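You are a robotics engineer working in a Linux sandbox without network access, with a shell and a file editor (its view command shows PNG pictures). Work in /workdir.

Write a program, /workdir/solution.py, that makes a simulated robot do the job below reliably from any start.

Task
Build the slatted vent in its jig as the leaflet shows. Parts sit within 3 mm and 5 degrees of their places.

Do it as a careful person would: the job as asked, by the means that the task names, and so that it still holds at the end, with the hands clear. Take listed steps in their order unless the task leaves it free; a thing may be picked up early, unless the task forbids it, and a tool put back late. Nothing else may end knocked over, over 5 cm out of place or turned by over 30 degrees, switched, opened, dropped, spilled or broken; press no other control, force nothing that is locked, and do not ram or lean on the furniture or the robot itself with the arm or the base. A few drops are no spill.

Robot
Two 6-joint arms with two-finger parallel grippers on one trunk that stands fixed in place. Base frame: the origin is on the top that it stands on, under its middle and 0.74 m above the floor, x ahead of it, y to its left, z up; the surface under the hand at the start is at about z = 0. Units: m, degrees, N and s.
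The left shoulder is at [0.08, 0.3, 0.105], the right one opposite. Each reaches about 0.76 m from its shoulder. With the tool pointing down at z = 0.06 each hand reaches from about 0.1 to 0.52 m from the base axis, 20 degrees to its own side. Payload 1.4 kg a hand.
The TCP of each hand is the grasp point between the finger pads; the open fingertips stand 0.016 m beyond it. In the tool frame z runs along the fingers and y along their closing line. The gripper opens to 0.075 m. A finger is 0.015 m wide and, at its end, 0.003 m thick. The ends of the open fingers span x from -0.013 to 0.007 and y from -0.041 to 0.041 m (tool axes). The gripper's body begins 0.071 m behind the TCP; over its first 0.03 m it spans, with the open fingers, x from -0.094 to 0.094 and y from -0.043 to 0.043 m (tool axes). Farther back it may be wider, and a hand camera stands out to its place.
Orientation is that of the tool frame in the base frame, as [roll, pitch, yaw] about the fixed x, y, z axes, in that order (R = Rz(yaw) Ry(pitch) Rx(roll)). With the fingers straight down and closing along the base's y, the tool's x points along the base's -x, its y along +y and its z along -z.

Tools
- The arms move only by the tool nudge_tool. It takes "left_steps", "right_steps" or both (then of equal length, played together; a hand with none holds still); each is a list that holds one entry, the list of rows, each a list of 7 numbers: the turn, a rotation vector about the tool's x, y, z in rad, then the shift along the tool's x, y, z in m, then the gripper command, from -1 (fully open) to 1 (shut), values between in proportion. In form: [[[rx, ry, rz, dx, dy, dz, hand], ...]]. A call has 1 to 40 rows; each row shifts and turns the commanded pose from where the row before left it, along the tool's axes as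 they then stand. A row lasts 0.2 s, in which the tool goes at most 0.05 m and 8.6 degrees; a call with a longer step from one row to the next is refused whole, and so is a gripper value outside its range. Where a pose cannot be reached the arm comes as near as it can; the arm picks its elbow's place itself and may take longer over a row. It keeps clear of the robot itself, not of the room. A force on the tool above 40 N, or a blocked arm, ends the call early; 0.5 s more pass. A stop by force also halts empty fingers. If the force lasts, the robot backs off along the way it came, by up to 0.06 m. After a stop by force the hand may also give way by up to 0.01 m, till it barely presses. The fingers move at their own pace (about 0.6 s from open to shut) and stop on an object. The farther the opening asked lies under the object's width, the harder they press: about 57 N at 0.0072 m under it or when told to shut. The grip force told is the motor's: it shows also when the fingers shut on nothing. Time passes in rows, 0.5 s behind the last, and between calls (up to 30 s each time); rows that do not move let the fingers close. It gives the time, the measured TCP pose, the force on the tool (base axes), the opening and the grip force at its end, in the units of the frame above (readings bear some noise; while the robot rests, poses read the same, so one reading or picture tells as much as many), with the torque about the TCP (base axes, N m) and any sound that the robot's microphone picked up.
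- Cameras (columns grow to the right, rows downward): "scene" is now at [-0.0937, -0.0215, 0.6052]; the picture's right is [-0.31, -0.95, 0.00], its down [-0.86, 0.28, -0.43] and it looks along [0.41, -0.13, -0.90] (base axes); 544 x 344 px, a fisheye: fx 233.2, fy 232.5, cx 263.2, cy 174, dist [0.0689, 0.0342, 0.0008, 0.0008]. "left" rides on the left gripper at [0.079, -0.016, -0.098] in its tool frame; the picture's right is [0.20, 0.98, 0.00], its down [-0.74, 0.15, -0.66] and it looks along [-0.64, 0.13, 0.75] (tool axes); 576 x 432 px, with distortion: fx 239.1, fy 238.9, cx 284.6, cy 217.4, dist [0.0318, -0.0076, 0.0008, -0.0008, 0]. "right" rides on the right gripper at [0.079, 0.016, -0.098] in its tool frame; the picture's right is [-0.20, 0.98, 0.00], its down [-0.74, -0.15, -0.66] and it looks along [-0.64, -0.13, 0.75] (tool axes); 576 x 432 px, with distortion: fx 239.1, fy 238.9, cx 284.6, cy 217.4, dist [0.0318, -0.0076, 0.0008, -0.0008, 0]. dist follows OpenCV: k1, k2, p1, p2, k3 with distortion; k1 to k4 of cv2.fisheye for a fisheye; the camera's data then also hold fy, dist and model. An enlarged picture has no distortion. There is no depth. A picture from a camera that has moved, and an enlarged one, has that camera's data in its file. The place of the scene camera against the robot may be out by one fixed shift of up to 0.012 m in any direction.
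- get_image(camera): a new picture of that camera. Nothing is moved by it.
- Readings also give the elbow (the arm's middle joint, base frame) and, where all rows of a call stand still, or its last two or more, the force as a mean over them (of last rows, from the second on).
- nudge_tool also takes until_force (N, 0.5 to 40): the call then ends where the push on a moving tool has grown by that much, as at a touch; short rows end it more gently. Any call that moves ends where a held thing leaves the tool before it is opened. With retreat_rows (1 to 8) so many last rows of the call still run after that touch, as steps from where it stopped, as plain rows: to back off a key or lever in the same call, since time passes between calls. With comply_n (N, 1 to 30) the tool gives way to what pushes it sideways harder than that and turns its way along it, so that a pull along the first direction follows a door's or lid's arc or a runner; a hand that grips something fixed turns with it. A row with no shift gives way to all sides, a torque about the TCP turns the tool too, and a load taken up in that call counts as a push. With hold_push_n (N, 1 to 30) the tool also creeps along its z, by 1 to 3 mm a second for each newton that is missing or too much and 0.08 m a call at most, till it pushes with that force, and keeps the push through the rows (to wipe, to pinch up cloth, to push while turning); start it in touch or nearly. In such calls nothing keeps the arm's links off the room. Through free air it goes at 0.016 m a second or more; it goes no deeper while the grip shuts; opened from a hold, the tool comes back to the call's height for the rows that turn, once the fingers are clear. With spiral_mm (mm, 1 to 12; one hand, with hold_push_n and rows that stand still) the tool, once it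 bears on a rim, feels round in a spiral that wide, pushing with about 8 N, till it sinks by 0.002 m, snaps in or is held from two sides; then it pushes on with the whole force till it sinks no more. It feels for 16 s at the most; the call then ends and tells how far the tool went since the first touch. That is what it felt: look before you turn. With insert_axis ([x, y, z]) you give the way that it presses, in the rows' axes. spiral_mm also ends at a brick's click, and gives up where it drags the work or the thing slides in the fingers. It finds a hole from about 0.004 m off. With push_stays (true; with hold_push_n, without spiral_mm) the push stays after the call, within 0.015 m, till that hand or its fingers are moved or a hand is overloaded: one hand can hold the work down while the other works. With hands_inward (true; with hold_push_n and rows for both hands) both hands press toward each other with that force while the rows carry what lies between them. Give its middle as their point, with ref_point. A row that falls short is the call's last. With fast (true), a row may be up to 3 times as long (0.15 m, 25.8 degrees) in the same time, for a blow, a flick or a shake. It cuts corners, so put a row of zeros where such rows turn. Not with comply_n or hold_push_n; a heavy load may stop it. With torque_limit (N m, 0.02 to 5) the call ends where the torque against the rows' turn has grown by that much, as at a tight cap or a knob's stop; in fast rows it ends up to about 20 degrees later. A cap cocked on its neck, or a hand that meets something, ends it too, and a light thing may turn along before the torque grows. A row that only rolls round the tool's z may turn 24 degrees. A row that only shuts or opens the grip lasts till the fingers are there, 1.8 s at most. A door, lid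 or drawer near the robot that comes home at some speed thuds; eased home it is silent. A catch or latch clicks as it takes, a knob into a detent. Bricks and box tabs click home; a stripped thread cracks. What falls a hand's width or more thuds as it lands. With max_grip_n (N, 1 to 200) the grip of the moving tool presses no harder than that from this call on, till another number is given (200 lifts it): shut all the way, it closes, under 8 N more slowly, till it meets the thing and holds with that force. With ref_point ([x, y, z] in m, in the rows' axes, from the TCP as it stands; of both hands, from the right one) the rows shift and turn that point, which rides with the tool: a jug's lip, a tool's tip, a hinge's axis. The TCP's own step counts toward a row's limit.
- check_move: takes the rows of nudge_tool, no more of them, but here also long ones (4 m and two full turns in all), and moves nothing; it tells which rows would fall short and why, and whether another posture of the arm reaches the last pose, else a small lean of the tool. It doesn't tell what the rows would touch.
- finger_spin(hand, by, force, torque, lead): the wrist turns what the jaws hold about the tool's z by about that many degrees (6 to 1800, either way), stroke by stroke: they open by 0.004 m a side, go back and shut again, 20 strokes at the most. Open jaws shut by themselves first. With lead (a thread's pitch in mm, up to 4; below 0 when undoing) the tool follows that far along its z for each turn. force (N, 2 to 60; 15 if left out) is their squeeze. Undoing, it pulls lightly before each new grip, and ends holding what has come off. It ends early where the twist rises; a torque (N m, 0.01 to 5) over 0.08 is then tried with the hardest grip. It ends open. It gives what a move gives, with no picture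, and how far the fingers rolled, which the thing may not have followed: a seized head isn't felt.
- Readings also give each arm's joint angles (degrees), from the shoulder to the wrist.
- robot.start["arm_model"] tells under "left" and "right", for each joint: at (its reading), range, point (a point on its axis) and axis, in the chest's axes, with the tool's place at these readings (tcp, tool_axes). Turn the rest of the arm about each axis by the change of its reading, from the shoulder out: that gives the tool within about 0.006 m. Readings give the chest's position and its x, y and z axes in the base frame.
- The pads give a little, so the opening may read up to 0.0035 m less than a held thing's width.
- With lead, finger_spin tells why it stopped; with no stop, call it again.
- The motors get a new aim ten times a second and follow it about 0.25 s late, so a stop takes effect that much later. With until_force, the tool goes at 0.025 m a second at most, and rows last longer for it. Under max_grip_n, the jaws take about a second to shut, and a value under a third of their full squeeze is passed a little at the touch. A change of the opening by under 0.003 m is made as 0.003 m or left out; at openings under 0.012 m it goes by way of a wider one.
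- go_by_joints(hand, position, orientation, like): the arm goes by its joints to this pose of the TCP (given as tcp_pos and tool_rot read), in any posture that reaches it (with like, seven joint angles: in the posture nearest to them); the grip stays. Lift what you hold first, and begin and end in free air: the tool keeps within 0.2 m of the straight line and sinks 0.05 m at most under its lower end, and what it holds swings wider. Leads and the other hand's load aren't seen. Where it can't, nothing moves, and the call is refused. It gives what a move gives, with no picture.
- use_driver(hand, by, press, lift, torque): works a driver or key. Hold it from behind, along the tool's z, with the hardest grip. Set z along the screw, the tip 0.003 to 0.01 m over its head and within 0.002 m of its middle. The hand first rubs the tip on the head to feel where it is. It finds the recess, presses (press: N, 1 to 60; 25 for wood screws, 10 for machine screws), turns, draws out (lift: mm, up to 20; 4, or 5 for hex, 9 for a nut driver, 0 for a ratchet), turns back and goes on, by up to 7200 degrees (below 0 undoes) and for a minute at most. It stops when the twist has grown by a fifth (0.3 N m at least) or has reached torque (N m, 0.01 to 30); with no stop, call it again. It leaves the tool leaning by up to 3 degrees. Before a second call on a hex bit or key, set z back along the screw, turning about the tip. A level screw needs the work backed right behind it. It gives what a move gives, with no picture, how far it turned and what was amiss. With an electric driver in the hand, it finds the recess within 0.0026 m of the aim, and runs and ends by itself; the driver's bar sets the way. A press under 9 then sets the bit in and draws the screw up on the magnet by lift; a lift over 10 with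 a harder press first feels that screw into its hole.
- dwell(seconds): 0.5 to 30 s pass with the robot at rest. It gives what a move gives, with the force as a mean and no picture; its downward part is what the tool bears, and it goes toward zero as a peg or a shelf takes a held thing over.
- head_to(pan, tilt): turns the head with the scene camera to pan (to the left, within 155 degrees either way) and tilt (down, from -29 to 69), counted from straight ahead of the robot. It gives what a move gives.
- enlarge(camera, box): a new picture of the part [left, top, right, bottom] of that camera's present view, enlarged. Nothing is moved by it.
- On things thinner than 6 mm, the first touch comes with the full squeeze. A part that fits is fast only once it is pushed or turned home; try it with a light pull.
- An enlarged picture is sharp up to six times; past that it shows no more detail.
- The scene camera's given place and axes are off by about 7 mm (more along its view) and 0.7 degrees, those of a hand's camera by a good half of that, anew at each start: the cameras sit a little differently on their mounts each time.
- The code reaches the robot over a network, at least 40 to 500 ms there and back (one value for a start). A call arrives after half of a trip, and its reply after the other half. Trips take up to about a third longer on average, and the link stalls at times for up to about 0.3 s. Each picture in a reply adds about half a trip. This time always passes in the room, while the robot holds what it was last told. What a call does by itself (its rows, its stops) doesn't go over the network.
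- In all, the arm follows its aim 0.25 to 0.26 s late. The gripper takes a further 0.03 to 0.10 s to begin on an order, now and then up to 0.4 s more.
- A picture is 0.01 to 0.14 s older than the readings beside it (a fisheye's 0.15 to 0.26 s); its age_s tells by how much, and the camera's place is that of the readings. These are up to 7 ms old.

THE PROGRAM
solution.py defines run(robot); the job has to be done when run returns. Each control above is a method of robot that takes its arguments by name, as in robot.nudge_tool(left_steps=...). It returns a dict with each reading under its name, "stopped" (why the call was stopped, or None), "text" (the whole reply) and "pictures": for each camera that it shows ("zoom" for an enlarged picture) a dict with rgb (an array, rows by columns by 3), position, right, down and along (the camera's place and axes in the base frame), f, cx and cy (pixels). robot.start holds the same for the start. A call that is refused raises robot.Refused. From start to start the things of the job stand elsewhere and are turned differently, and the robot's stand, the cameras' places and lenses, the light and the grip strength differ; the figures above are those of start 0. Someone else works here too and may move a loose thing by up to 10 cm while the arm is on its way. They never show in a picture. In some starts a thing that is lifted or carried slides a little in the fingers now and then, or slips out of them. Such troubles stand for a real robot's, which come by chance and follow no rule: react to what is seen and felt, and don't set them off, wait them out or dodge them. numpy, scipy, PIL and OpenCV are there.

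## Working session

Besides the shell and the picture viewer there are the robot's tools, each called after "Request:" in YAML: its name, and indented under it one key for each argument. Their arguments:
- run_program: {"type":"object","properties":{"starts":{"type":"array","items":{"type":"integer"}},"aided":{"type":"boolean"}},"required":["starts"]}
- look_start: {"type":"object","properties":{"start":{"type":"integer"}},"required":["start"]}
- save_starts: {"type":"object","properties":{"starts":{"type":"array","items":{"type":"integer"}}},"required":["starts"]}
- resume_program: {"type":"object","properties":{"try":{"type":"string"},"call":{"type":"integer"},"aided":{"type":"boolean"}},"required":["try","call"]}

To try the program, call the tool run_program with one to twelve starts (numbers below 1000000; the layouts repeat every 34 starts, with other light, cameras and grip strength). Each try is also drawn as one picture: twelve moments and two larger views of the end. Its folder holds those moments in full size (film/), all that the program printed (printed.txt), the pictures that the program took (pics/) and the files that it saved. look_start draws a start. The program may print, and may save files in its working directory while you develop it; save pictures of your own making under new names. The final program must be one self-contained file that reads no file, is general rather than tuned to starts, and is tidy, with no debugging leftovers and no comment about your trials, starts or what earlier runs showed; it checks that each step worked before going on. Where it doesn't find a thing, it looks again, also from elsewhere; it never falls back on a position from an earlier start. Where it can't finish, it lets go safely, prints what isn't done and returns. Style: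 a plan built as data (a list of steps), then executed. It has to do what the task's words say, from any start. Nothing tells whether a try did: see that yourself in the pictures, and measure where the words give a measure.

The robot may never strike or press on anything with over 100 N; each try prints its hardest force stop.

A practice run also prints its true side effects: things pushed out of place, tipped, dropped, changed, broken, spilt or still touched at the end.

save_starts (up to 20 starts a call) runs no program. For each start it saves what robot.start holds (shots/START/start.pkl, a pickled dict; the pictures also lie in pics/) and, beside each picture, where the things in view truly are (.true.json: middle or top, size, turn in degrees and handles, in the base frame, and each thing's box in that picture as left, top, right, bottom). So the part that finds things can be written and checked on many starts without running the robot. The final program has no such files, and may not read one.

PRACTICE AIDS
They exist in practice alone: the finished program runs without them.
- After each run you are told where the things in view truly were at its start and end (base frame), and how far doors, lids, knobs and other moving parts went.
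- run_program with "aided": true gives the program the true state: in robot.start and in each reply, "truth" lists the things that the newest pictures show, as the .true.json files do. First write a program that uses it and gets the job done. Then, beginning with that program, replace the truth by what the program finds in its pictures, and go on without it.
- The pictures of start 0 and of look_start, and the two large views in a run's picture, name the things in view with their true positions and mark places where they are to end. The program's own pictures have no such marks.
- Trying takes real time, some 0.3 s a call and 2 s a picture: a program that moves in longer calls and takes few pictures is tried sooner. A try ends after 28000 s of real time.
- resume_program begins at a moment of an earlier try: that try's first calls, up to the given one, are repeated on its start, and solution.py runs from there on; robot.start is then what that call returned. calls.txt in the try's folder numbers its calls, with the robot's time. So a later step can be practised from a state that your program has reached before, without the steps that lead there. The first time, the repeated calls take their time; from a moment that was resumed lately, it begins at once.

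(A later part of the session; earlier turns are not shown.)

```bash
cd /workdir && cat src/i_grip.py
```

```text
# ---------------------------------------------------------------- holds

# A hold gives the tool's pose in the part's frame, and the part's equal turns with which it may be used.
# A stand is how an arm takes or gives up a hold at one place: with which of those turns, with what tilt
# and opening of the hand, and how far short of home.
Hold = namedtuple("Hold", "cost tool twins")
Stand = namedtuple("Stand", "cost arm hold twin tilt opening short")
LIFT = 0.075
TILTS = (0, 4, -4, 8, -8, 12, -12)


def cheapest(options, count=None):
    return sorted(filter(None, options), key=lambda option: option.cost)[:count]


def width_in(kind, tool):
    """How wide a part is between the fingers of a tool at this pose in the part's frame."""
    return kind.shape.size_in(inv(tool))[1]


def upright_twins(kind):
    return [twin for twin in kind.twins if twin[2, 2] > 0.9]


def hold_from_above(top, depth, offset, heading, lean):
    height = top - depth + 5.6 * MM * abs(np.sin(lean * DEG))
    return pointing_down((offset, 0, height), heading, lean) @ pose(-FINGERTIP)


def holds(kind):
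    """The holds in which a part can be seated: upright, by its faces."""
    twins = upright_twins(kind)
    return cheapest(Hold(abs(offset) / 25 + abs(lean) / 20,
                         hold_from_above(kind.shape.high[2], kind.grip_depth * MM, offset * MM, heading, lean), twins)
                    for offset, lean, heading in itertools.product(kind.grip_offsets, kind.leans, (0, 180)[:3 - min(len(twins), 2)]))


def resting_holds(part):
    """The holds of a part from above, however it rests."""
    posture = posture_of(part)
    length, _, height = part.shape.size_in(posture)
    depth, reach = min(height - 2.4 * MM, 16 * MM), min(length / 2 - 7 * MM, 0.1)
    return cheapest(Hold(abs(share) * reach / 0.06 + abs(lean) / 20,
                         inv(posture) @ hold_from_above(height / 2, depth, share * reach, heading, lean), [pose()])
                    for share, lean, heading in itertools.product(np.linspace(-0.9, 0.9, 7), (0, 15, -15, 30), (0, 180)))


def tilted(tool, degrees):
    """The tool, tipped to one side about its fingertips."""
    return tool @ pose(FINGERTIP) @ rot("x", degrees) @ pose(-FINGERTIP)


def drawn_back(tool, distance):
    return tool @ pose((0, 0, -distance))


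def reach_cost(arm, tool):
    room = room_of(arm.joints_for(tool)) / DEG
    return np.inf if room < 2.5 else max(0.0, 10 - room) / 5


def clearance_cost(clearance):
    return np.inf if clearance < 0 else max(0.0, 1 - clearance / (4 * MM))


def sight_cost(arm, tool, height, obstacles):
    """The cost of things that hide from the hand's camera the point that much above the fingertips."""
    ray = np.linspace(apply(tool, FINGERTIP) + height * UP, (tool @ arm.camera.T)[:3, 3], 20)
    return 1.5 * (obstacles.distances(ray).min() < 0)


def lifted(arm, tool, height, opening, obstacles):
    """Readings that hold the tool that much higher, or None. Where it must, the hand leans outward."""
    least = min(room_of(arm.joints_for(tool)), 6 * DEG) - DEG
    for share in (0, 0.2, 0.4, 0.6, 0.8, 1):
        straight = arm.joints_for(shifted(tool, (0, 0, (1 - share) * height)))
        joints = arm.raised(straight, share * height)
        if room_of(straight) >= least and arm.clearance(joints, opening, obstacles) >= 0:
            return joints
    return None


# ---------------------------------------------------------------- ways

# A way brings a part to its seat, or nearer to it. Its legs are done in turn.
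Way = namedtuple("Way", "cost legs")
Pick = namedtuple("Pick", "part stand")
Seat = namedtuple("Seat", "step stand")
HandOver = namedtuple("HandOver", "place giver stand")
Push = namedtuple("Push", "part stand shift")
NO_WAY = Way(9.0, [])


class Planner:
    """Chooses the part, the hands and the holds for a step, and the routes through the air."""

    TUCKED = np.array([0, -10, 85, 82, 0, 0]) * DEG
    RUN_UP = 0.06

    def __init__(self, bench):
        self.bench = bench
        self.failed = []

    def obstacles(self, without=None):
        return Obstacles([thing for thing in self.bench.things() if thing is not without])

    def distrust(self, way):
        """Makes the holds of a way that has failed less welcome."""
        self.failed += [leg.stand for leg in way.legs[:1]]

    def _doubt(self, arm, hold):
        return 0.7 * sum(stand.arm is arm and np.allclose(stand.hold.tool, hold.tool) for stand in self.failed)

    def way_for(self, step):
        """What to do next for a step. Fallen parts come first: those that lie in the way, then those that it can use."""
        for arm in self.bench.arms:
            if arm.held:
                return (arm.held.kind is step.kind and self.way_from_hand(step, arm)) or self.way_to_rest(arm)
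        if step.name in self.bench.seated:
            return self.way_to_press(step)
        room = Obstacles([Part(step.kind, shifted(self.bench.seat(step), self.bench.way_out(step) * share)) for share in (0, 1)])
        for part in self.bench.loose:
            if part.is_adrift and part.kind is not step.kind and room.distances(
                    apply(part.world, part.shape.points), floor=False).min() < 5 * MM:
                for take in cheapest(self._takes(part, resting_holds(part), 1), 1):
                    return Way(take.cost, [Pick(part, take)])
        parts = [part for part in self.bench.loose if part.kind is step.kind]
        for group in ([part for part in parts if part.is_adrift], [part for part in parts if not part.is_adrift]):
            upright = [part for part in group if posture_of(part)[2, 2] > 0.9]
            way = self.straight_way(step, upright)
            if way.cost > 4:
                way = self.way_by_spot(step, upright, way.cost - 2 if way.legs else way.cost) or way
            if not way.legs:
                way = self.way_by_both_hands(step, group) or way
            if way.cost > 5:
                way = self.way_to_rake(group) or way
            if way.legs:
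                return way
        raise Setback(f"no hand can bring the {step.name} to its place")

    # -- stands

    def stand_at(self, arm, kind, T, hold, obstacles, budget, tilts=TILTS):
        """The best stand for this hold of a part that rests at T, or None."""
        best, base = None, hold.cost + self._doubt(arm, hold)
        for stand in cheapest(Stand(base + abs(tilt) / 4 + reach_cost(arm, tilted(T @ twin @ hold.tool, tilt)),
                                    arm, hold, twin, tilt, None, 0)
                              for twin, tilt in itertools.product(hold.twins, tilts) if base + abs(tilt) / 4 < budget):
            if stand.cost >= budget:
                break
            tool = tilted(T @ stand.twin @ hold.tool, stand.tilt)
            joints, sight = arm.joints_for(tool), sight_cost(arm, tool, 0.028, obstacles)
            for spare, extra in ((20 * MM, 0), (13 * MM, 0.3)):
                opening = width_in(kind, hold.tool) + spare
                cost = stand.cost + sight + extra + clearance_cost(
                    min(arm.clearance(arm.raised(joints, height), opening, obstacles) for height in (0, 0.015, 0.03)))
                if cost < budget and lifted(arm, tool, LIFT, opening, obstacles) is not None:
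                    best, budget = stand._replace(cost=cost, opening=opening), cost
        return best

    def stand_in_seat(self, arm, step, hold, obstacles, budget):
        """The best stand for bringing the step's part to its seat in this hold, or None."""
        home, way_out = self.bench.seat(step), self.bench.way_out(step)
        opening = max(width_in(step.kind, hold.tool) + 10 * MM, 14 * MM)
        best = None
        for twin in hold.twins if hold.cost < budget else []:
            tool = home @ twin @ hold.tool
            entry = home @ step.way_in[0] @ twin @ hold.tool
            reach = hold.cost + max(reach_cost(arm, tool), reach_cost(arm, shifted(entry, (0, 0, 0.01))))
            for short in np.arange(0, 0.6 * np.linalg.norm(way_out), 2 * MM):
                if reach + short / 0.01 >= budget:
                    break
                joints = arm.joints_for(shifted(tool, unit(way_out) * short))
                cost = reach + short / 0.01 + clearance_cost(arm.clearance(joints, opening, obstacles) + MM)
                if cost < budget and lifted(arm, entry, LIFT / 2, opening, obstacles) is not None:
                    best, budget = Stand(cost, arm, hold, twin, 0, opening, short), cost
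        return best

    def stand_to_touch(self, part, points, obstacles):
        """The best stand for leading the shut fingertips through these points, or None."""
        options = [(abs(lean) / 20 + abs(side) / 20, arm,
                    [pointing_down(point, heading, lean, side) @ pose(-FINGERTIP) for point in points])
                   for arm, heading, lean, side in itertools.product(self.bench.arms, range(0, 360, 15), (0, 15, -15, 30, 40),
                                                                     (0, 15, -15, 30, -30, 40, -40))]
        best, budget = None, 6
        for cost, arm, tools in sorted(options, key=lambda option: option[0]):
            if cost < budget:
                cost += reach_cost(arm, tools[0]) + reach_cost(arm, tools[-1])
            if cost < budget:
                cost += clearance_cost(min([arm.clearance(arm.joints_for(tools[0]), 0, self.obstacles())]
                                           + [arm.clearance(arm.joints_for(tool), 0, obstacles) for tool in tools[1:]]))
            if cost < budget and lifted(arm, tools[0], LIFT, 0, obstacles) is not None:
                best, budget = Stand(cost, arm, Hold(0, inv(part.world) @ tools[0], []), pose(), 0, 0, 0), cost
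        return best

    def _takes(self, part, choice, count):
        """For each arm, the best few stands for taking a part where it rests."""
        obstacles, tilts = self.obstacles(), TILTS if part.parent is None else (0,)
        return [stand for arm in self.bench.arms for stand in cheapest(
            (self.stand_at(arm, part.kind, part.world, hold, obstacles, 6, tilts) for hold in choice), count)]

    # -- ways with one hand

    def straight_way(self, step, parts):
        """Takes one of the parts straight to the step's seat."""
        best = NO_WAY
        for part in parts:
            obstacles, others = self.obstacles(), self.obstacles(without=part)
            for hold, arm in itertools.product(holds(step.kind), self.bench.arms):
                change = 0.4 * arm.is_parked - hold.cost
                take = self.stand_at(arm, step.kind, part.world, hold, obstacles, best.cost - 0.4 * arm.is_parked,
                                     TILTS if part.parent is None else (0,))
                give = take and self.stand_in_seat(arm, step, hold, others, best.cost - take.cost - change)
                if give:
                    best = Way(take.cost + give.cost + change, [Pick(part, take), Seat(step, give)])
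        return best

    def _spots(self, part, posture, jig_too):
        """Poses for the part on the bench, or on the empty middle of the jig too, with their distances; the nearest first."""
        jig, (length, width, height), found = self.bench.jig.T, part.shape.size_in(posture), []
        on_jig = jig @ pose((0, 0, JIG_TOP * MM))
        on_bench = [pose((x, jig[1, 3] + y, 0)) for x in np.arange(0.13, 0.52, 0.025) for y in np.arange(-0.5, 0.55, 0.05)]
        arms = [Body("arm", LINK_SHAPES[0], pose(base)) for base in ARM_BASE.values()]
        around = Obstacles([thing for thing in self.bench.things() if thing is not part] + arms)
        outline = box(np.linspace(*both(length / 2), 24), both(width / 2), [0])
        for place, yaw in itertools.product([on_jig] * jig_too + on_bench, range(0, 360, 15)):
            T = place @ rot("z", yaw)
            if around.distances(apply(T, outline) + UP * (0.016 if place is on_jig else 0.003), floor=False).min() > 0.015:
                found.append((np.linalg.norm(T[:2, 3] - (jig[:2, 3] + part.world[:2, 3]) / 2), shifted(T, UP * height / 2) @ posture))
        return sorted(found, key=lambda entry: entry[0])

    def _putting_down(self, kind, T, drop=6 * MM):
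        return interim_step(kind, inv(self.bench.jig.T) @ T, drop)

    def way_by_spot(self, step, parts, budget):
        """Sets a part down where a second hold can take it to the seat; or None."""
        kind, best = step.kind, None
        for part in parts if kind not in (SLAT, DOWEL) else []:
            others = self.obstacles(without=part)
            lasts = cheapest((self.stand_in_seat(arm, step, hold, others, 3)
                              for hold, arm in itertools.product(holds(kind)[:16], self.bench.arms)), 3)
            takes = cheapest(self._takes(part, holds(kind), 4), 4)
            for distance, T in self._spots(part, pose(), True) if takes and lasts else []:
                for take, last in itertools.product(takes, lasts):
                    cost = 0.3 * take.cost - take.hold.cost + last.cost - last.hold.cost + 3 * distance + 0.3 * (take.arm is not last.arm)
                    give = self.stand_at(take.arm, kind, T, take.hold, others, budget - cost - last.hold.cost, (0,))
                    again = give and self.stand_at(last.arm, kind, T, last.hold, others, budget - cost - give.cost, (0,))
                    if again:
                        budget = cost + give.cost + again.cost
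                        best = Way(max(budget, take.cost), [Pick(part, take), Seat(self._putting_down(kind, T), give)])
        return best

    def way_to_rest(self, arm):
        """Puts what an arm holds into a free place of its holder, or on a free spot."""
        part, obstacles, hold = arm.held, self.obstacles(), Hold(0, inv(arm.held.T), [pose()])
        posture = min(all_postures(part.kind), key=lambda posture: (posture @ hold.tool)[2, 2])
        steps = [self._putting_down(part.kind, T) for _, T in self._spots(part, posture, False)]
        if posture[2, 2] > 0.9:
            steps = [self._putting_down(part.kind, T, 12 * MM) for T in self.bench.free_places(part.kind)] + steps
            hold = hold._replace(twins=upright_twins(part.kind))
        for budget, step in itertools.product((2, 6), steps):
            give = self.stand_in_seat(arm, step, hold, obstacles, budget)
            if give:
                return Way(give.cost, [Seat(step, give)])
        raise Setback(f"there is no place to put the {part.name} down")

    def way_to_press(self, step):
        """Presses on a seated part where it stands out most."""
        part, axis = self.bench.seated[step.name], unit(self.bench.way_out(step))
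        along = part.world[:3, 0] * np.sign(part.world[:3, 0] @ axis)
        top = part.world[:3, 3] + axis * part.shape.high[2]
        for share in (0.6, 0.4, 0):
            point = top + along * share * (part.shape.high[0] - 5 * MM) + 5 * MM * UP
            stand = self.stand_to_touch(part, [point, point - axis * part.stand_out], self.obstacles(without=part))
            if stand:
                shift = self.bench.jig.T[:3, :3] @ step.nestle - axis * (part.stand_out + 4 * MM) - 5 * MM * UP
                return Way(stand.cost, [Push(part, stand, shift)])
        raise Setback(f"no hand can press the {step.name} home")

    def way_to_rake(self, parts):
        """Pushes a part that is hard to take over the bench, to where it is easier; or None."""
        def ease(part):
            choice = holds(part.kind) if posture_of(part)[2, 2] > 0.9 else resting_holds(part)
            return min((take.cost for take in self._takes(part, choice, 1)), default=NO_WAY.cost)

        options = []
        for part in parts:
            now, posture, T, others = ease(part), posture_of(part), part.T, self.obstacles(without=part)
            rest, size = part.world @ inv(posture), part.shape.size_in(posture)
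            for angle, length in itertools.product(range(0, 360, 45), (0.045, 0.09)) if part.parent is None and now > 2 else []:
                local = rot("z", angle)[:3, 0]
                way, half = unit(rest[:3, :3] @ local * (1, 1, 0)), 0.5 / np.abs(local / size).max()
                swept = np.vstack([part.shape.points[::5] @ T[:3, :3].T + T[:3, 3] + way * far
                                   for far in np.arange(0.01, length + 0.012, 0.01)])
                if others.distances(swept + 3 * MM * UP, floor=False).min() < 0:
                    continue
                part.T = shifted(T, way * length)
                after, part.T = ease(part) + 10 * length + 0.3 * (angle % 180 != 90), T
                for gap in (0.012, 0.018) if after < now - 0.5 else []:
                    start = rest[:3, 3] - way * (half + gap) + UP * (min(6 * MM, 0.55 * size[2]) - size[2] / 2)
                    stand = self.stand_to_touch(part, np.linspace(start, start + way * (gap + length), 4), others)
                    options.append(stand and Way(after + stand.cost / 2, [Push(part, stand, way * (gap + length))]))
        return next(iter(cheapest(options)), None)

    # -- ways with both hands

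    def way_by_both_hands(self, step, parts):
        """Takes a part as it lies and passes it to the other hand, if possible in a hold fit for the seat; or None."""
        pairs = []
        for part in parts:
            others = self.obstacles(without=part)
            lasts = [self.stand_in_seat(arm, step, hold, others, 5) or Stand(hold.cost + 5, arm, hold, pose(), 0, 0, 0)
                     for hold, arm in itertools.product(holds(step.kind)[:24], self.bench.arms)]
            pairs += [(take, last, [Pick(part, take)])
                      for take, last in itertools.product(self._takes(part, resting_holds(part), 24), lasts)]
        return self._passing(step.kind, pairs)

    def way_from_hand(self, step, arm):
        """Seats the part that an arm holds, or passes it to a hand that can; or None."""
        obstacles, hold = self.obstacles(), Hold(0, inv(arm.held.T), upright_twins(step.kind))
        give = self.stand_in_seat(arm, step, hold, obstacles, 5)
        if give:
            return Way(give.cost, [Seat(step, give)])
        first = Stand(0, arm, hold, pose(), 0, arm.opening + 0.02, 0)
        lasts = cheapest(self.stand_in_seat(other, step, hold, obstacles, 5)
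                         for hold, other in itertools.product(holds(step.kind), self.bench.arms))
        return self._passing(step.kind, [(first, last, []) for last in lasts])

    def _passing(self, kind, pairs):
        """The way through the cheapest pair of stands in which a part can pass from one hand to the other, or None."""
        pairs = sorted((pair for pair in pairs if pair[0].arm is not pair[1].arm), key=lambda pair: pair[0].cost + pair[1].cost)
        for (first, last, legs), twin in itertools.product(pairs[:600], kind.twins[::1 + len(kind.twins) // 24]):
            stand = last._replace(twin=twin, opening=width_in(kind, last.hold.tool) + 22 * MM)
            place = self._meeting_place(kind, first, stand) if self._hands_fit(first, stand) else None
            if place is not None:
                return Way(first.cost, legs + [HandOver(place, first.arm, stand)])
        return None

    def _hands_fit(self, first, second):
        """Whether two hands keep clear of each other while one comes up to a part and the other leaves it."""
        for away, near in ((0, 0), (0, 0.02), (0.02, 0), (0, 0.045), (0.045, 0)):
            T = inv(drawn_back(first.hold.tool, away)) @ drawn_back(second.twin @ second.hold.tool, near)
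            if (first.arm.gap_to(second.arm, T, first.opening, second.opening) < 6 * MM
                    or second.arm.gap_to(first.arm, inv(T), second.opening, first.opening) < 6 * MM):
                return False
        return True

    def _meeting_place(self, kind, *stands):
        """A pose of the part in the air at which both hands, each from its own side, reach it with ease; or None."""
        obstacles, options = self.obstacles(), []
        for yaw, pitch, roll in itertools.product(range(0, 360, 30), range(-60, 61, 30), range(0, 360, 15)):
            R = rot("z", yaw) @ rot("y", pitch) @ rot("x", roll)
            tools = [(stand.arm, R @ stand.twin @ stand.hold.tool) for stand in stands]
            if all(tool[2, 2] < 0.1 and tool[1, 2] * ARM_BASE[arm.hand][1] < 0 for arm, tool in tools):
                for place in ((0.26, 0, 0.2), (0.34, 0, 0.17)):
                    ends = [(arm, arm.joints_for(drawn_back(shifted(tool, place), back)))
                            for arm, tool in tools for back in (0, self.RUN_UP)]
                    options.append((min(room_of(joints) for _, joints in ends), shifted(R, place), ends))
        for room, T, ends in sorted(options, key=lambda option: -option[0]):
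            if (room > 8 * DEG and obstacles.distances(apply(T, kind.shape.points[::5])).min() > 0.02
                    and all(arm.clearance(joints, 0.06, obstacles) > 0.012 for arm, joints in ends)):
                return T
        return None

    # -- routes

    def route(self, arm, goal):
        """Readings that lead clear of everything to the goal."""
        other = [body for each in self.bench.arms if each is not arm for body in each.bodies + [each.held] if body]
        obstacles = Obstacles(self.bench.things() + other)
        load = apply(arm.held.T, arm.held.shape.points[::5]) if arm.held else None

        def clearance(joints):
            gap = arm.clearance(joints, arm.opening, obstacles)
            if load is not None:
                points = apply(arm.pose_at(joints), load)
                own = [Body("link", shape, T) for shape, T in zip(LINK_SHAPES[:2], link_poses(arm.hand, joints))]
                gap = min(gap, obstacles.distances(points).min() - 3 * MM, Obstacles(own).distances(points).min() - 5 * MM)
            return gap

        def tucked(joints, share):
            return joints + share * (self.TUCKED - joints) * [0, 1, 1, 1, 1, 0]

        ends = [arm.joints, goal]
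        needs = [(arm.pose_at(joints)[:3, 3], clearance(joints)) for joints in ends]
        best = (-np.inf, None)
        for first, last in sorted(itertools.product((0, 0.15, 0.35, 0.6, 1), repeat=2), key=sum):
            path = [arm.joints, tucked(arm.joints, first), tucked(goal, last), goal]
            worst = 0.0
            for a, b in zip(path, path[1:]):
                for joints in np.linspace(a, b, int(np.abs(b - a).max() / (2.5 * DEG)) + 2)[1:]:
                    place = arm.pose_at(joints)[:3, 3]
                    need = min(0.015, *(gap - 2 * MM + 0.2 * np.linalg.norm(place - end) for end, gap in needs))
                    worst = min(worst, clearance(joints) - need)
                    if worst < best[0]:
                        break
            if worst > best[0]:
                best = (worst, path[1:])
            if worst == 0:
                break
        if best[0] < -8 * MM:
            raise Setback(f"the {arm.hand} arm has no clear way")
        return best[1]
```

```bash
cd /workdir && cat src/b_parts.py src/c_see.py
```

```text
# ---------------------------------------------------------------- the kit, in mm

# Mean and spread of each material's colour against the bench: red over blue, green, brightness (all logs).
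COLOURS = {"bench": ((0, 0, -0.1), (0.09, 0.04, 0.5)),
           "jig": ((0.48, -0.065, -0.25), (0.06, 0.025, 0.4)),
           "holder": ((0.63, 0.01, -0.05), (0.08, 0.028, 0.4)),
           "pine": ((0.72, 0.07, 0.2), (0.13, 0.028, 0.45)),
           "cedar": ((1.12, -0.12, -0.5), (0.16, 0.05, 0.6)),
           "green": ((0.27, 0.3, 0), (0.1, 0.08, 0.6)),
           "paper": ((0.35, -0.01, 0.55), (0.05, 0.025, 0.25)),
           "robot": ((0.31, -0.01, -0.6), (0.07, 0.03, 0.4))}

JIG_TOP, GROOVE_FLOOR, FRAME_TOP = 18.0, 12.0, 58.0
JAMB_X, BOARD_Y, DOWEL_Y = 69.2, 122.2, 136.6
SLAT_MOUTHS = 65.7 - 34.0 * np.arange(6)
SLAT_SLIDE = 52.0
DOWEL_SLIDE = 22.0


def both(half):
    return -half, half


def jig_shape():
    top = (GROOVE_FLOOR, JIG_TOP)
    solids = [box(both(98.1), both(165.3), (0, GROOVE_FLOOR)), box(both(59.6), both(115.4), top)]
    for s in (-1, 1):
        solids += [box((s * 78.75, s * 98.1), both(165.3), top), box(both(78.75), (s * 145.9, s * 165.3), top),
                   box(both(59.6), (s * 129.0, s * 145.9), top)]
    return Shape(solids, "jig")


def jamb_shape(side):
    """A jamb with its housings on the given side: two upright ones and six stopped ones at 45 degrees."""
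    face, inner, outer, gap = (3 * side, 9 * side), 115.75, 128.6, 6.65 / np.sqrt(2)
    drop = SLAT_SLIDE / np.sqrt(2)
    low = 23 - drop - gap / 2
    solids = [box(both(145), (-9 * side, 3 * side), both(23)), box(both(inner), face, (-23, low)),
              box((-145, -outer), face, both(23)), box((outer, 145), face, both(23))]
    left = [(-inner, low), (-inner, 23)]
    for mouth in -SLAT_MOUTHS:
        foot, stop = (mouth - gap - 23 + low, low), (mouth - drop + gap / 2, low)
        solids += [prism(left + [(mouth - gap, 23), foot], 1, face),
                   prism([foot, stop, (stop[0] - gap, low + gap)], 1, face)]
        left = [stop, (mouth + gap, 23)]
    solids.append(prism(left + [(inner, 23), (inner, low)], 1, face))
    return Shape(solids, "pine", [((x, 0, 23), 4.28, 1) for x in both(DOWEL_Y)], pitch=3)


def board_shape(half, ease, taper, colour):
    """A board whose top and bottom edges are eased all round."""
    x, y, z = half
    return Shape([np.vstack([box(both(x), both(y), both(z - taper)),
                             box(both(x - ease), both(y - ease), both(z))])], colour, pitch=3)


def dowel_shape():
    return Shape([np.vstack([rod(4.04, both(17.2)), rod(2.9, both(19))])], "pine", pitch=2)


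def facing_shape(half, hole, lap, side):
    """A facing whose ends are halved; they keep the half on the given side."""
    return Shape([box(both(half), both(18), (0, 6 * side)), box(both(lap), both(18), (0, -6 * side))],
                 "green", [((x, 0, max(0, 6 * side)), 4.66, 1) for x in both(hole)])


# Twins are the turns that leave a part unchanged; play is how far off it may meet its seat and still go in.
# The fingers reach grip_depth down its faces, at one of the offsets along it and with one of the leans.
Kind = namedtuple("Kind", "name shape count twins play grip_depth grip_offsets leans")
HALF_TURNS = [pose(), rot("z", 180)]
BOX_TURNS = HALF_TURNS + [rot("x", 180), rot("y", 180)]
ROD_TURNS = [rot("z", a) @ rot("x", b) for b in (0, 180) for a in range(0, 360, 15)]
LONG_GRIPS, SHORT_GRIPS = (0, 20, -20, 40, -40, 65, -65), (0, 15, -15, 35, -35)
LEANS = (0, 10, -10, 20, -20, 30, 40, 50)
NEAR_JAMB = Kind("near jamb", jamb_shape(1), 1, [pose()], 1.5, 24, LONG_GRIPS, LEANS)
FAR_JAMB = NEAR_JAMB._replace(name="far jamb", shape=jamb_shape(-1))
BOARD = Kind("end board", board_shape((65.55, 6, 23), 1.2, 1.6, "pine"), 2, BOX_TURNS, 1.4, 20, SHORT_GRIPS, LEANS)
SLAT = Kind("slat", board_shape((65.35, 3, 24), 1.1, 2.2, "cedar"), 6, BOX_TURNS, 1.9, 12, (0, 15, -15), LEANS)
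DOWEL = Kind("dowel", dowel_shape(), 4, ROD_TURNS, 1.2, 11, (0,), (0, 10, 20, 30, 40))
LONG_FACING = Kind("long facing", facing_shape(154.5, DOWEL_Y, 118, -1), 2, HALF_TURNS, 1.6, 8.5, LONG_GRIPS, LEANS)
SHORT_FACING = Kind("short facing", facing_shape(87.2, JAMB_X, 50.7, 1), 2, HALF_TURNS, 1.4, 8.5, SHORT_GRIPS, LEANS)
KIT = [NEAR_JAMB, FAR_JAMB, BOARD, SLAT, DOWEL, LONG_FACING, SHORT_FACING]

JIG = jig_shape()
Holder = namedtuple("Holder", "name shape kind places")
RACK = Holder("slat rack", Shape([box(both(76), both(113.8), (0, 15.7))], "holder"), SLAT,
              [pose((0, (95 - 38 * k) * MM, 28 * MM)) for k in range(6)])
BLOCK_HOLES = [57 - 38 * k for k in range(4)]
BLOCK = Holder("dowel block", Shape([box(both(18.1), both(76.3), (0, 14))], "holder",
                                    [((0, y, 14), 4.3, 1) for y in BLOCK_HOLES]), DOWEL,
               [pose((0, y * MM, 22 * MM)) for y in BLOCK_HOLES])
HOLDERS = (RACK, BLOCK)

# The bench's two shelves, from the jig; and the leaflet, from the middle of its foot.
SHELVES = [Shape([box((281, 530), side * np.array(ys), zs)], "pine", pitch=200) for side in (-1, 1)
           for ys, zs in (((248, 657), (115, 132)), ((248, 266), (0, 115)), ((441, 459), (0, 115)), ((637, 657), (0, 115)))]
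BENCH_AREA = (0.34, -0.585, 0.705)
LEAFLET = Shape([box((0, 60), both(230), (-30, 340))], "paper", pitch=200)
LEAFLET_LEAN = 23


# ---------------------------------------------------------------- the robot's own shapes, in mm

FINGERTIP = np.array([1, 0, 16]) * MM
FULL_OPENING = 0.075


def finger_shape(side, near_rail):
    """A finger with its pad at y = 0; its carriage rides on the rail near the camera or on the other."""
    tip, knee = box((-4.9, 6.6), (0, 2.8), [16]), box((-29.5, 7.8), (0.8, 7.2), [-13])
    shoulder = box((-71.5, 7.2), (4.4, 24.4), [-52.7])
    solids = [np.vstack([tip, knee]), np.vstack([knee, shoulder]), box((-93, 7.2), (4.4, 24.4), (-62, -52.7)),
              box((-27.6, 7.2) if near_rail else (-93, -44.5), (-33.5, 24.4), (-67.7, -62))]
    return Shape([solid * [1, side, 1] for solid in solids], "robot", pitch=3)


def camera_shape(mount):
    """A hand's camera and the bar that carries it, in the tool's frame."""
    case = apply(mount, box(both(14), both(14), (-22, -3)) * MM) / MM
    joint = box(both(5.5), both(5.5), both(5.5))
    return Shape([case, np.vstack([joint + case.mean(0) - (0, 0, 3), joint + (-44, 0, -133)])], "robot", pitch=8)


FINGERS = {hand: [finger_shape(side, (side > 0) == (hand == "left")) for side in (-1, 1)] for hand in HANDS}
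PALM = Shape([box((-96, 4), both(44), (-86, -69)), rod(34, (-190, -86)) + [-44, 0, 0],
              box((-95, -70), both(16), (-112, -86))], "robot", pitch=12)
STAND = [Shape([solid], "robot", pitch=200) for solid in (
    box(both(58), both(58), (0, 40)), box((-110, 30), both(35), (0, 660)),
    box((25, 100), (190, 410), (0, 10)), box((25, 100), (-410, -190), (0, 10)))]
LINK_SHAPES = [Shape([solid], "robot", pitch=30) for solid in (
    box(both(60), both(60), (-105, 40)),
    box(both(45), both(50), (-40, 305)),
    np.vstack([box((-85, 40), both(45), (-40, 60)), box((-100, -20), both(45), (270, 280))]),
    box(both(70), both(42), (-35, 110)))]


# ---------------------------------------------------------------- seeing

class Frame:
    """A pose in a parent frame, with the covariance of what is known about it."""

    def __init__(self, T, parent=None, cov=None):
        self.T, self.parent = T, parent
        self.cov = spread(0, 0) if cov is None else cov

    @property
    def world(self):
        return self.T if self.parent is None else self.parent.world @ self.T

    def chain(self):
        return [self] + (self.parent.chain() if self.parent else [])


class Body(Frame):
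    """A shape at a frame. One that is not exact only hides what lies behind it."""

    def __init__(self, name, shape, T, parent=None, cov=None, exact=True):
        super().__init__(T, parent, cov)
        self.name, self.shape, self.exact = name, shape, exact

    def corners(self):
        return apply(self.world, self.shape.corners)


class Part(Body):
    """A part of the kit. While it is adrift, its pose is known only roughly and each look searches for it."""

    def __init__(self, kind, T, parent=None, cov=None):
        super().__init__(kind.name, kind.shape, T, parent, cov)
        self.kind = kind
        self.is_adrift = self.was_missed = False
        self.grips, self.stand_out, self.presses = [], 0.0, 0

    def attach(self, parent, cov):
        """Makes the part ride on another frame (None: on the bench), where it now is."""
        self.T = self.world if parent is None else inv(parent.world) @ self.world
        self.parent, self.cov = parent, cov


class View:
    """A picture and the frame of the camera that took it (x right, y down, z ahead)."""

    def __init__(self, picture, camera):
        self.camera = camera
        self.rgb = cv2.GaussianBlur(picture["rgb"].astype(np.float32), (0, 0), 0.7)
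        self.size = np.array(self.rgb.shape[1::-1])
        self.lens = {key: value for key, value in picture.items() if key != "rgb"}

    def pixels_of(self, points):
        return project(self.lens, apply(inv(self.camera.world), points))

    def inside(self, pixels, margin=0):
        return ((pixels >= margin) & (pixels <= self.size - 1 - margin)).all(-1)


def camera_pose(picture):
    """The pose that the robot gives for a picture's camera."""
    axes = np.c_[picture["right"], picture["down"], picture["along"]]
    return pose(picture["position"], Rotation.from_matrix(axes).as_matrix())


def project(lens, points):
    """Pixels of points given in the camera's axes."""
    xy = points[..., :2] / np.maximum(points[..., 2:], 1e-3)
    r2 = np.minimum((xy ** 2).sum(-1, keepdims=True), 1e4) + 1e-12
    if lens.get("model") == "fisheye":
        angle = np.arctan(np.sqrt(r2))
        xy = xy * angle * np.polyval(np.r_[lens["dist"][::-1], 1], angle ** 2) / np.sqrt(r2)
    elif lens.get("model") == "radial":
        k1, k2, p1, p2, k3 = lens["dist"]
        r2 = np.minimum(r2, 3.0)
        x, y = xy[..., :1], xy[..., 1:]
        xy = xy * (1 + r2 * (k1 + r2 * (k2 + r2 * k3))) + np.concatenate(
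            [2 * p1 * x * y + p2 * (r2 + 2 * x * x), p1 * (r2 + 2 * y * y) + 2 * p2 * x * y], -1)
    return xy * [lens["f"], lens.get("fy", lens["f"])] + [lens["cx"], lens["cy"]] + PIXEL_SHIFT


PIXEL_SHIFT = -0.5


def sample(image, pixels):
    """The image's values at any array of pixel positions."""
    flat = pixels.reshape(-1, 2).astype(np.float32)
    padded = np.r_[flat, np.zeros((-len(flat) % 256, 2), np.float32)].reshape(-1, 256, 2)
    values = cv2.remap(image, padded, None, cv2.INTER_LINEAR, borderMode=cv2.BORDER_REPLICATE)
    return values.reshape(-1, *image.shape[2:])[:len(flat)].reshape(*pixels.shape[:-1], *image.shape[2:])


def chroma(rgb):
    """Colour without brightness: red against blue, and green against both."""
    r, g, b = np.moveaxis(np.log(np.asarray(rgb, np.float32) + 12), -1, 0)
    return np.stack([r - b, 1.5 * (g - (r + b) / 2)], -1)


def first_hits(bodies, origin, rays):
    """For each ray the distance (in ray lengths) to the first body met, and that body's index."""
    nearest, which = np.full(len(rays), np.inf), np.full(len(rays), -1)
    for index, body in enumerate(bodies):
        back = inv(body.world)
        found = body.shape.cast(apply(back, origin), rays @ back[:3, :3].T)
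        closer = found < nearest
        nearest[closer], which[closer] = found[closer], index
    return nearest, which


class Edges:
    """The edge samples of one body that one view should show, and the edges found near them."""

    def __init__(self, view, body, bodies, reach):
        self.view, self.body, self.reach = view, body, reach
        shape, T, C = body.shape, body.world, view.camera.world
        to_camera = inv(C) @ T
        eye = apply(inv(T), C[:3, 3])
        sight = unit(eye - shape.points)
        facing_a, facing_b = (sight * shape.side_a).sum(1), (sight * shape.side_b).sum(1)
        outline = (facing_a > 0) != (facing_b > 0)
        evenly_lit = np.minimum(shape.side_a @ T[2, :3], shape.side_b @ T[2, :3]) > 0.4
        crease = ~shape.is_smooth & ~evenly_lit & (facing_a > 0.1) & (facing_b > 0.1)
        keep = np.where(shape.is_rim, facing_a > 0.3, outline | crease)
        local = apply(to_camera, shape.points)
        pixels = project(view.lens, local)
        keep &= (local[:, 2] > 0.03) & (np.abs(local[:, :2]).max(1) < 2 * local[:, 2]) & view.inside(pixels, 4)
        along = project(view.lens, apply(to_camera, shape.points + shape.reach)) - pixels
        index = np.flatnonzero(keep & (np.linalg.norm(along, axis=1) > 0.25))
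        rays = apply(T, shape.points[index]) - C[:3, 3]
        distance = np.linalg.norm(rays, axis=1)
        clear = first_hits(bodies, C[:3, 3], rays)[0] > 1 - 0.6 * MM / distance
        index, rays, distance = index[clear], rays[clear], distance[clear]

        normal = unit(along[index]) @ [[0, 1], [-1, 0]]
        aside = unit(np.cross(rays, shape.reach[index] @ T[:3, :3].T)) * (2.5 * distance / view.lens["f"])[:, None]
        towards = project(view.lens, (rays + aside) @ C[:3, :3]) - pixels[index]
        aside *= np.sign((towards * normal).sum(1))[:, None]
        behind, ahead = (first_hits(bodies, C[:3, 3], rays + s * aside)[1] for s in (-1, 1))
        exact = np.array([b.exact for b in bodies] + [True])
        colours = np.array([COLOURS[b.shape.colour][0][:2] for b in bodies] + [(0, 0)])
        dark = np.array([b.shape.colour == "robot" for b in bodies] + [False], int)
        usable = exact[behind] & exact[ahead]
        index, behind, ahead = index[usable], behind[usable], ahead[usable]
        self.count = len(index)
        self.points, self.pixels, self.normal = shape.points[index], pixels[index], normal[usable]
        self.is_outline = behind != ahead
        if self.count:
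            inward = (project(view.lens, apply(to_camera, self.points + MM * shape.side_b[index])) - self.pixels)
            darker = np.sign((inward * self.normal).sum(1)) * shape.is_rim[index] + dark[ahead] - dark[behind]
            self._search(along[index], colours[ahead] - colours[behind], darker)

    def _search(self, along, contrast, darker):
        """Finds the likely edges across each sample: their offsets and their weights."""
        length = np.linalg.norm(along, axis=1, keepdims=True)
        taps = np.linspace(-1, 1, 5)[:, None, None] * (along * np.minimum(1, 7 / length))
        offsets = np.arange(-self.reach - 3, self.reach + 4)
        across = self.pixels[:, None] + offsets[:, None] * self.normal[:, None]
        profile = sample(self.view.rgb, across + taps[:, :, None]).mean(0)
        slope = np.linalg.norm(profile[:, 2:] - profile[:, :-2], axis=2)
        before, here, after = slope[:, 1:-3], slope[:, 2:-2], slope[:, 3:-1]
        strength = here / (profile[:, 3:-3].mean(2) + 40)
        weight = strength ** 2 / (strength ** 2 + 0.12 ** 2)
        weight *= (here >= before) & (here > after) & self.view.inside(across[:, 3:-3], 1)

        sides = np.array([profile[:, 6:] + profile[:, 5:-1], profile[:, 1:-5] + profile[:, :-6]]) / 2
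        light = sides.mean(3, keepdims=True) + 1
        change, new_hue = np.subtract(*chroma(sides)), np.subtract(*chroma(sides * light.min(0) / light))
        size = np.linalg.norm(contrast, axis=1)[:, None]
        agrees = np.einsum("nkc,nc->nk", change, contrast) / (size ** 2 + 1e-9)
        by_colour = np.where(size > 0.33, np.clip(agrees / 0.5, 0.03, 1),
                             0.7 / (1 + (np.linalg.norm(new_hue, axis=2) / 0.35) ** 4))
        by_shade = (profile[:, 5:-1] - profile[:, 1:-5]).sum(2) * darker[:, None] < 0
        weight *= np.where(darker[:, None] != 0, by_shade, by_colour)

        exact = offsets[3:-3] + 0.5 * (before - after) / np.minimum(before - 2 * here + after, -1e-6)
        best = np.argsort(-weight, axis=1)[:, :2 + self.reach // 4]
        self.weights = np.take_along_axis(weight, best, 1)
        self.offsets = np.clip(np.take_along_axis(exact, best, 1), -self.reach - 1, self.reach + 1)

    def linearise(self, frames):
        """How far each sample has moved across its edge, and how that changes with the frames."""
        C = self.view.camera.world
        points = apply(self.body.world, self.points)
        local = apply(inv(C), points)
        probes = project(self.view.lens, local + np.r_[np.zeros((1, 3)), np.eye(3) * 1e-5][:, None])
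        moved = ((probes - self.pixels) * self.normal).sum(2)
        gradient = (moved[1:] - moved[0]).T / 1e-5 @ C[:3, :3].T
        jacobian = np.zeros((self.count, 6 * len(frames)))
        for k, frame in enumerate(frames):
            sign = (frame in self.body.chain()) - (frame in self.view.camera.chain())
            if sign:
                F = frame.world
                jacobian[:, 6 * k:6 * k + 3] = sign * gradient @ F[:3, :3]
                jacobian[:, 6 * k + 3:6 * k + 6] = sign * np.cross(points - F[:3, 3], gradient) @ F[:3, :3]
        return moved[0], jacobian

    def support(self, width=1.5):
        """For each sample, how well an edge in the picture bears it out (0 to 1)."""
        moved = self.linearise([])[0]
        return (self.weights * np.exp(-0.5 * ((self.offsets - moved[:, None]) / width) ** 2)).max(1)


class Fit:
    """Moves the given frames till the edges of the watched bodies lie on edges in the views."""

    PIXEL_NOISE = 1.5
    CLUTTER = 0.08

    def __init__(self, views, watched, bodies, frames):
        self.views, self.watched, self.bodies, self.frames = views, watched, bodies, frames
        self.prior = [frame.T.copy() for frame in frames]
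        self.prior_cov = np.zeros((6 * len(frames),) * 2)
        for k, frame in enumerate(frames):
            self.prior_cov[6 * k:6 * k + 6, 6 * k:6 * k + 6] = frame.cov
        self.cov = self.prior_cov
        self.edges = []

    def run(self, reaches=(12, 5), search=False):
        for stage, reach in enumerate(reaches):
            found = [Edges(view, body, self.bodies, reach) for view in self.views for body in self.watched]
            self.edges = [e for e in found if e.count]
            if not self.edges or not self.frames:
                break
            widths = np.geomspace(max(reach / 2.5, 1.2), 1.0, 7)
            if search and stage == 0:
                self._search(reach)
                widths = np.geomspace(3.0, 1.2, 4)
            for width in widths:
                self._improve(width)
        return self

    def _stack(self):
        moved, jacobian = zip(*[e.linearise(self.frames) for e in self.edges])
        return (np.concatenate(moved), np.vstack(jacobian),
                np.vstack([e.offsets for e in self.edges]), np.vstack([e.weights for e in self.edges]))

    def _move(self, step):
        for k, frame in enumerate(self.frames):
            frame.T = frame.T @ step_pose(step[6 * k:6 * k + 6])

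    def _improve(self, width):
        moved, jacobian, offsets, weights = self._stack()
        gaps = offsets - moved[:, None]
        odds = weights * np.exp(-0.5 * (gaps / width) ** 2)
        share = odds / (odds.sum(1, keepdims=True) + self.CLUTTER) / max(width, self.PIXEL_NOISE) ** 2
        prior = np.linalg.inv(self.prior_cov)
        back = np.concatenate([step_between(f.T, T) for f, T in zip(self.frames, self.prior)])
        self.cov = np.linalg.inv(prior + jacobian.T @ (jacobian * share.sum(1)[:, None]))
        self._move(self.cov @ (prior @ back + jacobian.T @ (share * gaps).sum(1)))

    def _search(self, reach, tries=600):
        """A wide random search, so that the fit does not settle on a neighbouring edge."""
        _, jacobian, offsets, weights = self._stack()
        some = np.linspace(0, len(offsets) - 1, min(len(offsets), 500)).astype(int)
        root = np.linalg.cholesky(self.prior_cov)
        effect, offsets, weights = jacobian[some] @ root, offsets[some], weights[some]
        grid = np.arange(-reach - 6, reach + 7)
        random = np.random.default_rng(0)
        steps = random.normal(size=(4 * tries, len(root)))
        steps[0] = 0
        scales, axes = np.linalg.eigh(effect.T @ effect / len(some))
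        for width in np.geomspace(max(reach / 5, 2.5), 1.5, 6):
            table = (weights[:, :, None] * np.exp(-0.5 * ((offsets[:, :, None] - grid) / width) ** 2)).max(1)
            cells = np.clip(np.rint(steps @ effect.T).astype(int) - grid[0], 0, len(grid) - 1)
            score = table[np.arange(len(some)), cells].sum(1) - 0.5 * (steps ** 2).sum(1)
            best = steps[np.argsort(-score)[:tries // 20]]
            scatter = np.minimum(0.5, 0.5 * width / np.sqrt(np.maximum(scales, 1e-9)))
            steps = np.repeat(best, 20, axis=0) + random.normal(size=(tries, len(root))) * scatter @ axes.T
            steps[::20] = best
        self._move(root @ best[0])

    def support(self, body=None, view=None):
        """The mean support of a body's (or all) edges, and the number of samples behind it."""
        values = [e.support() for e in self.edges if body in (None, e.body) and view in (None, e.view)]
        values = np.concatenate(values) if values else np.zeros(0)
        return (float(values.mean()) if len(values) else 0.0), len(values)

    def evidence(self, body=None):
        """The support that the edges have beyond what stray edges would give them."""
        support, count = self.support(body)
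        return (support - 0.3) * count

    def cov_of(self, frame):
        k = 6 * self.frames.index(frame)
        return self.cov[k:k + 6, k:k + 6]

    def keep(self):
        """Stores the narrowed covariances in the frames."""
        for frame in self.frames:
            frame.cov = self.cov_of(frame).copy()
        return self

    def undo(self):
        for frame, T in zip(self.frames, self.prior):
            frame.T = T.copy()
```

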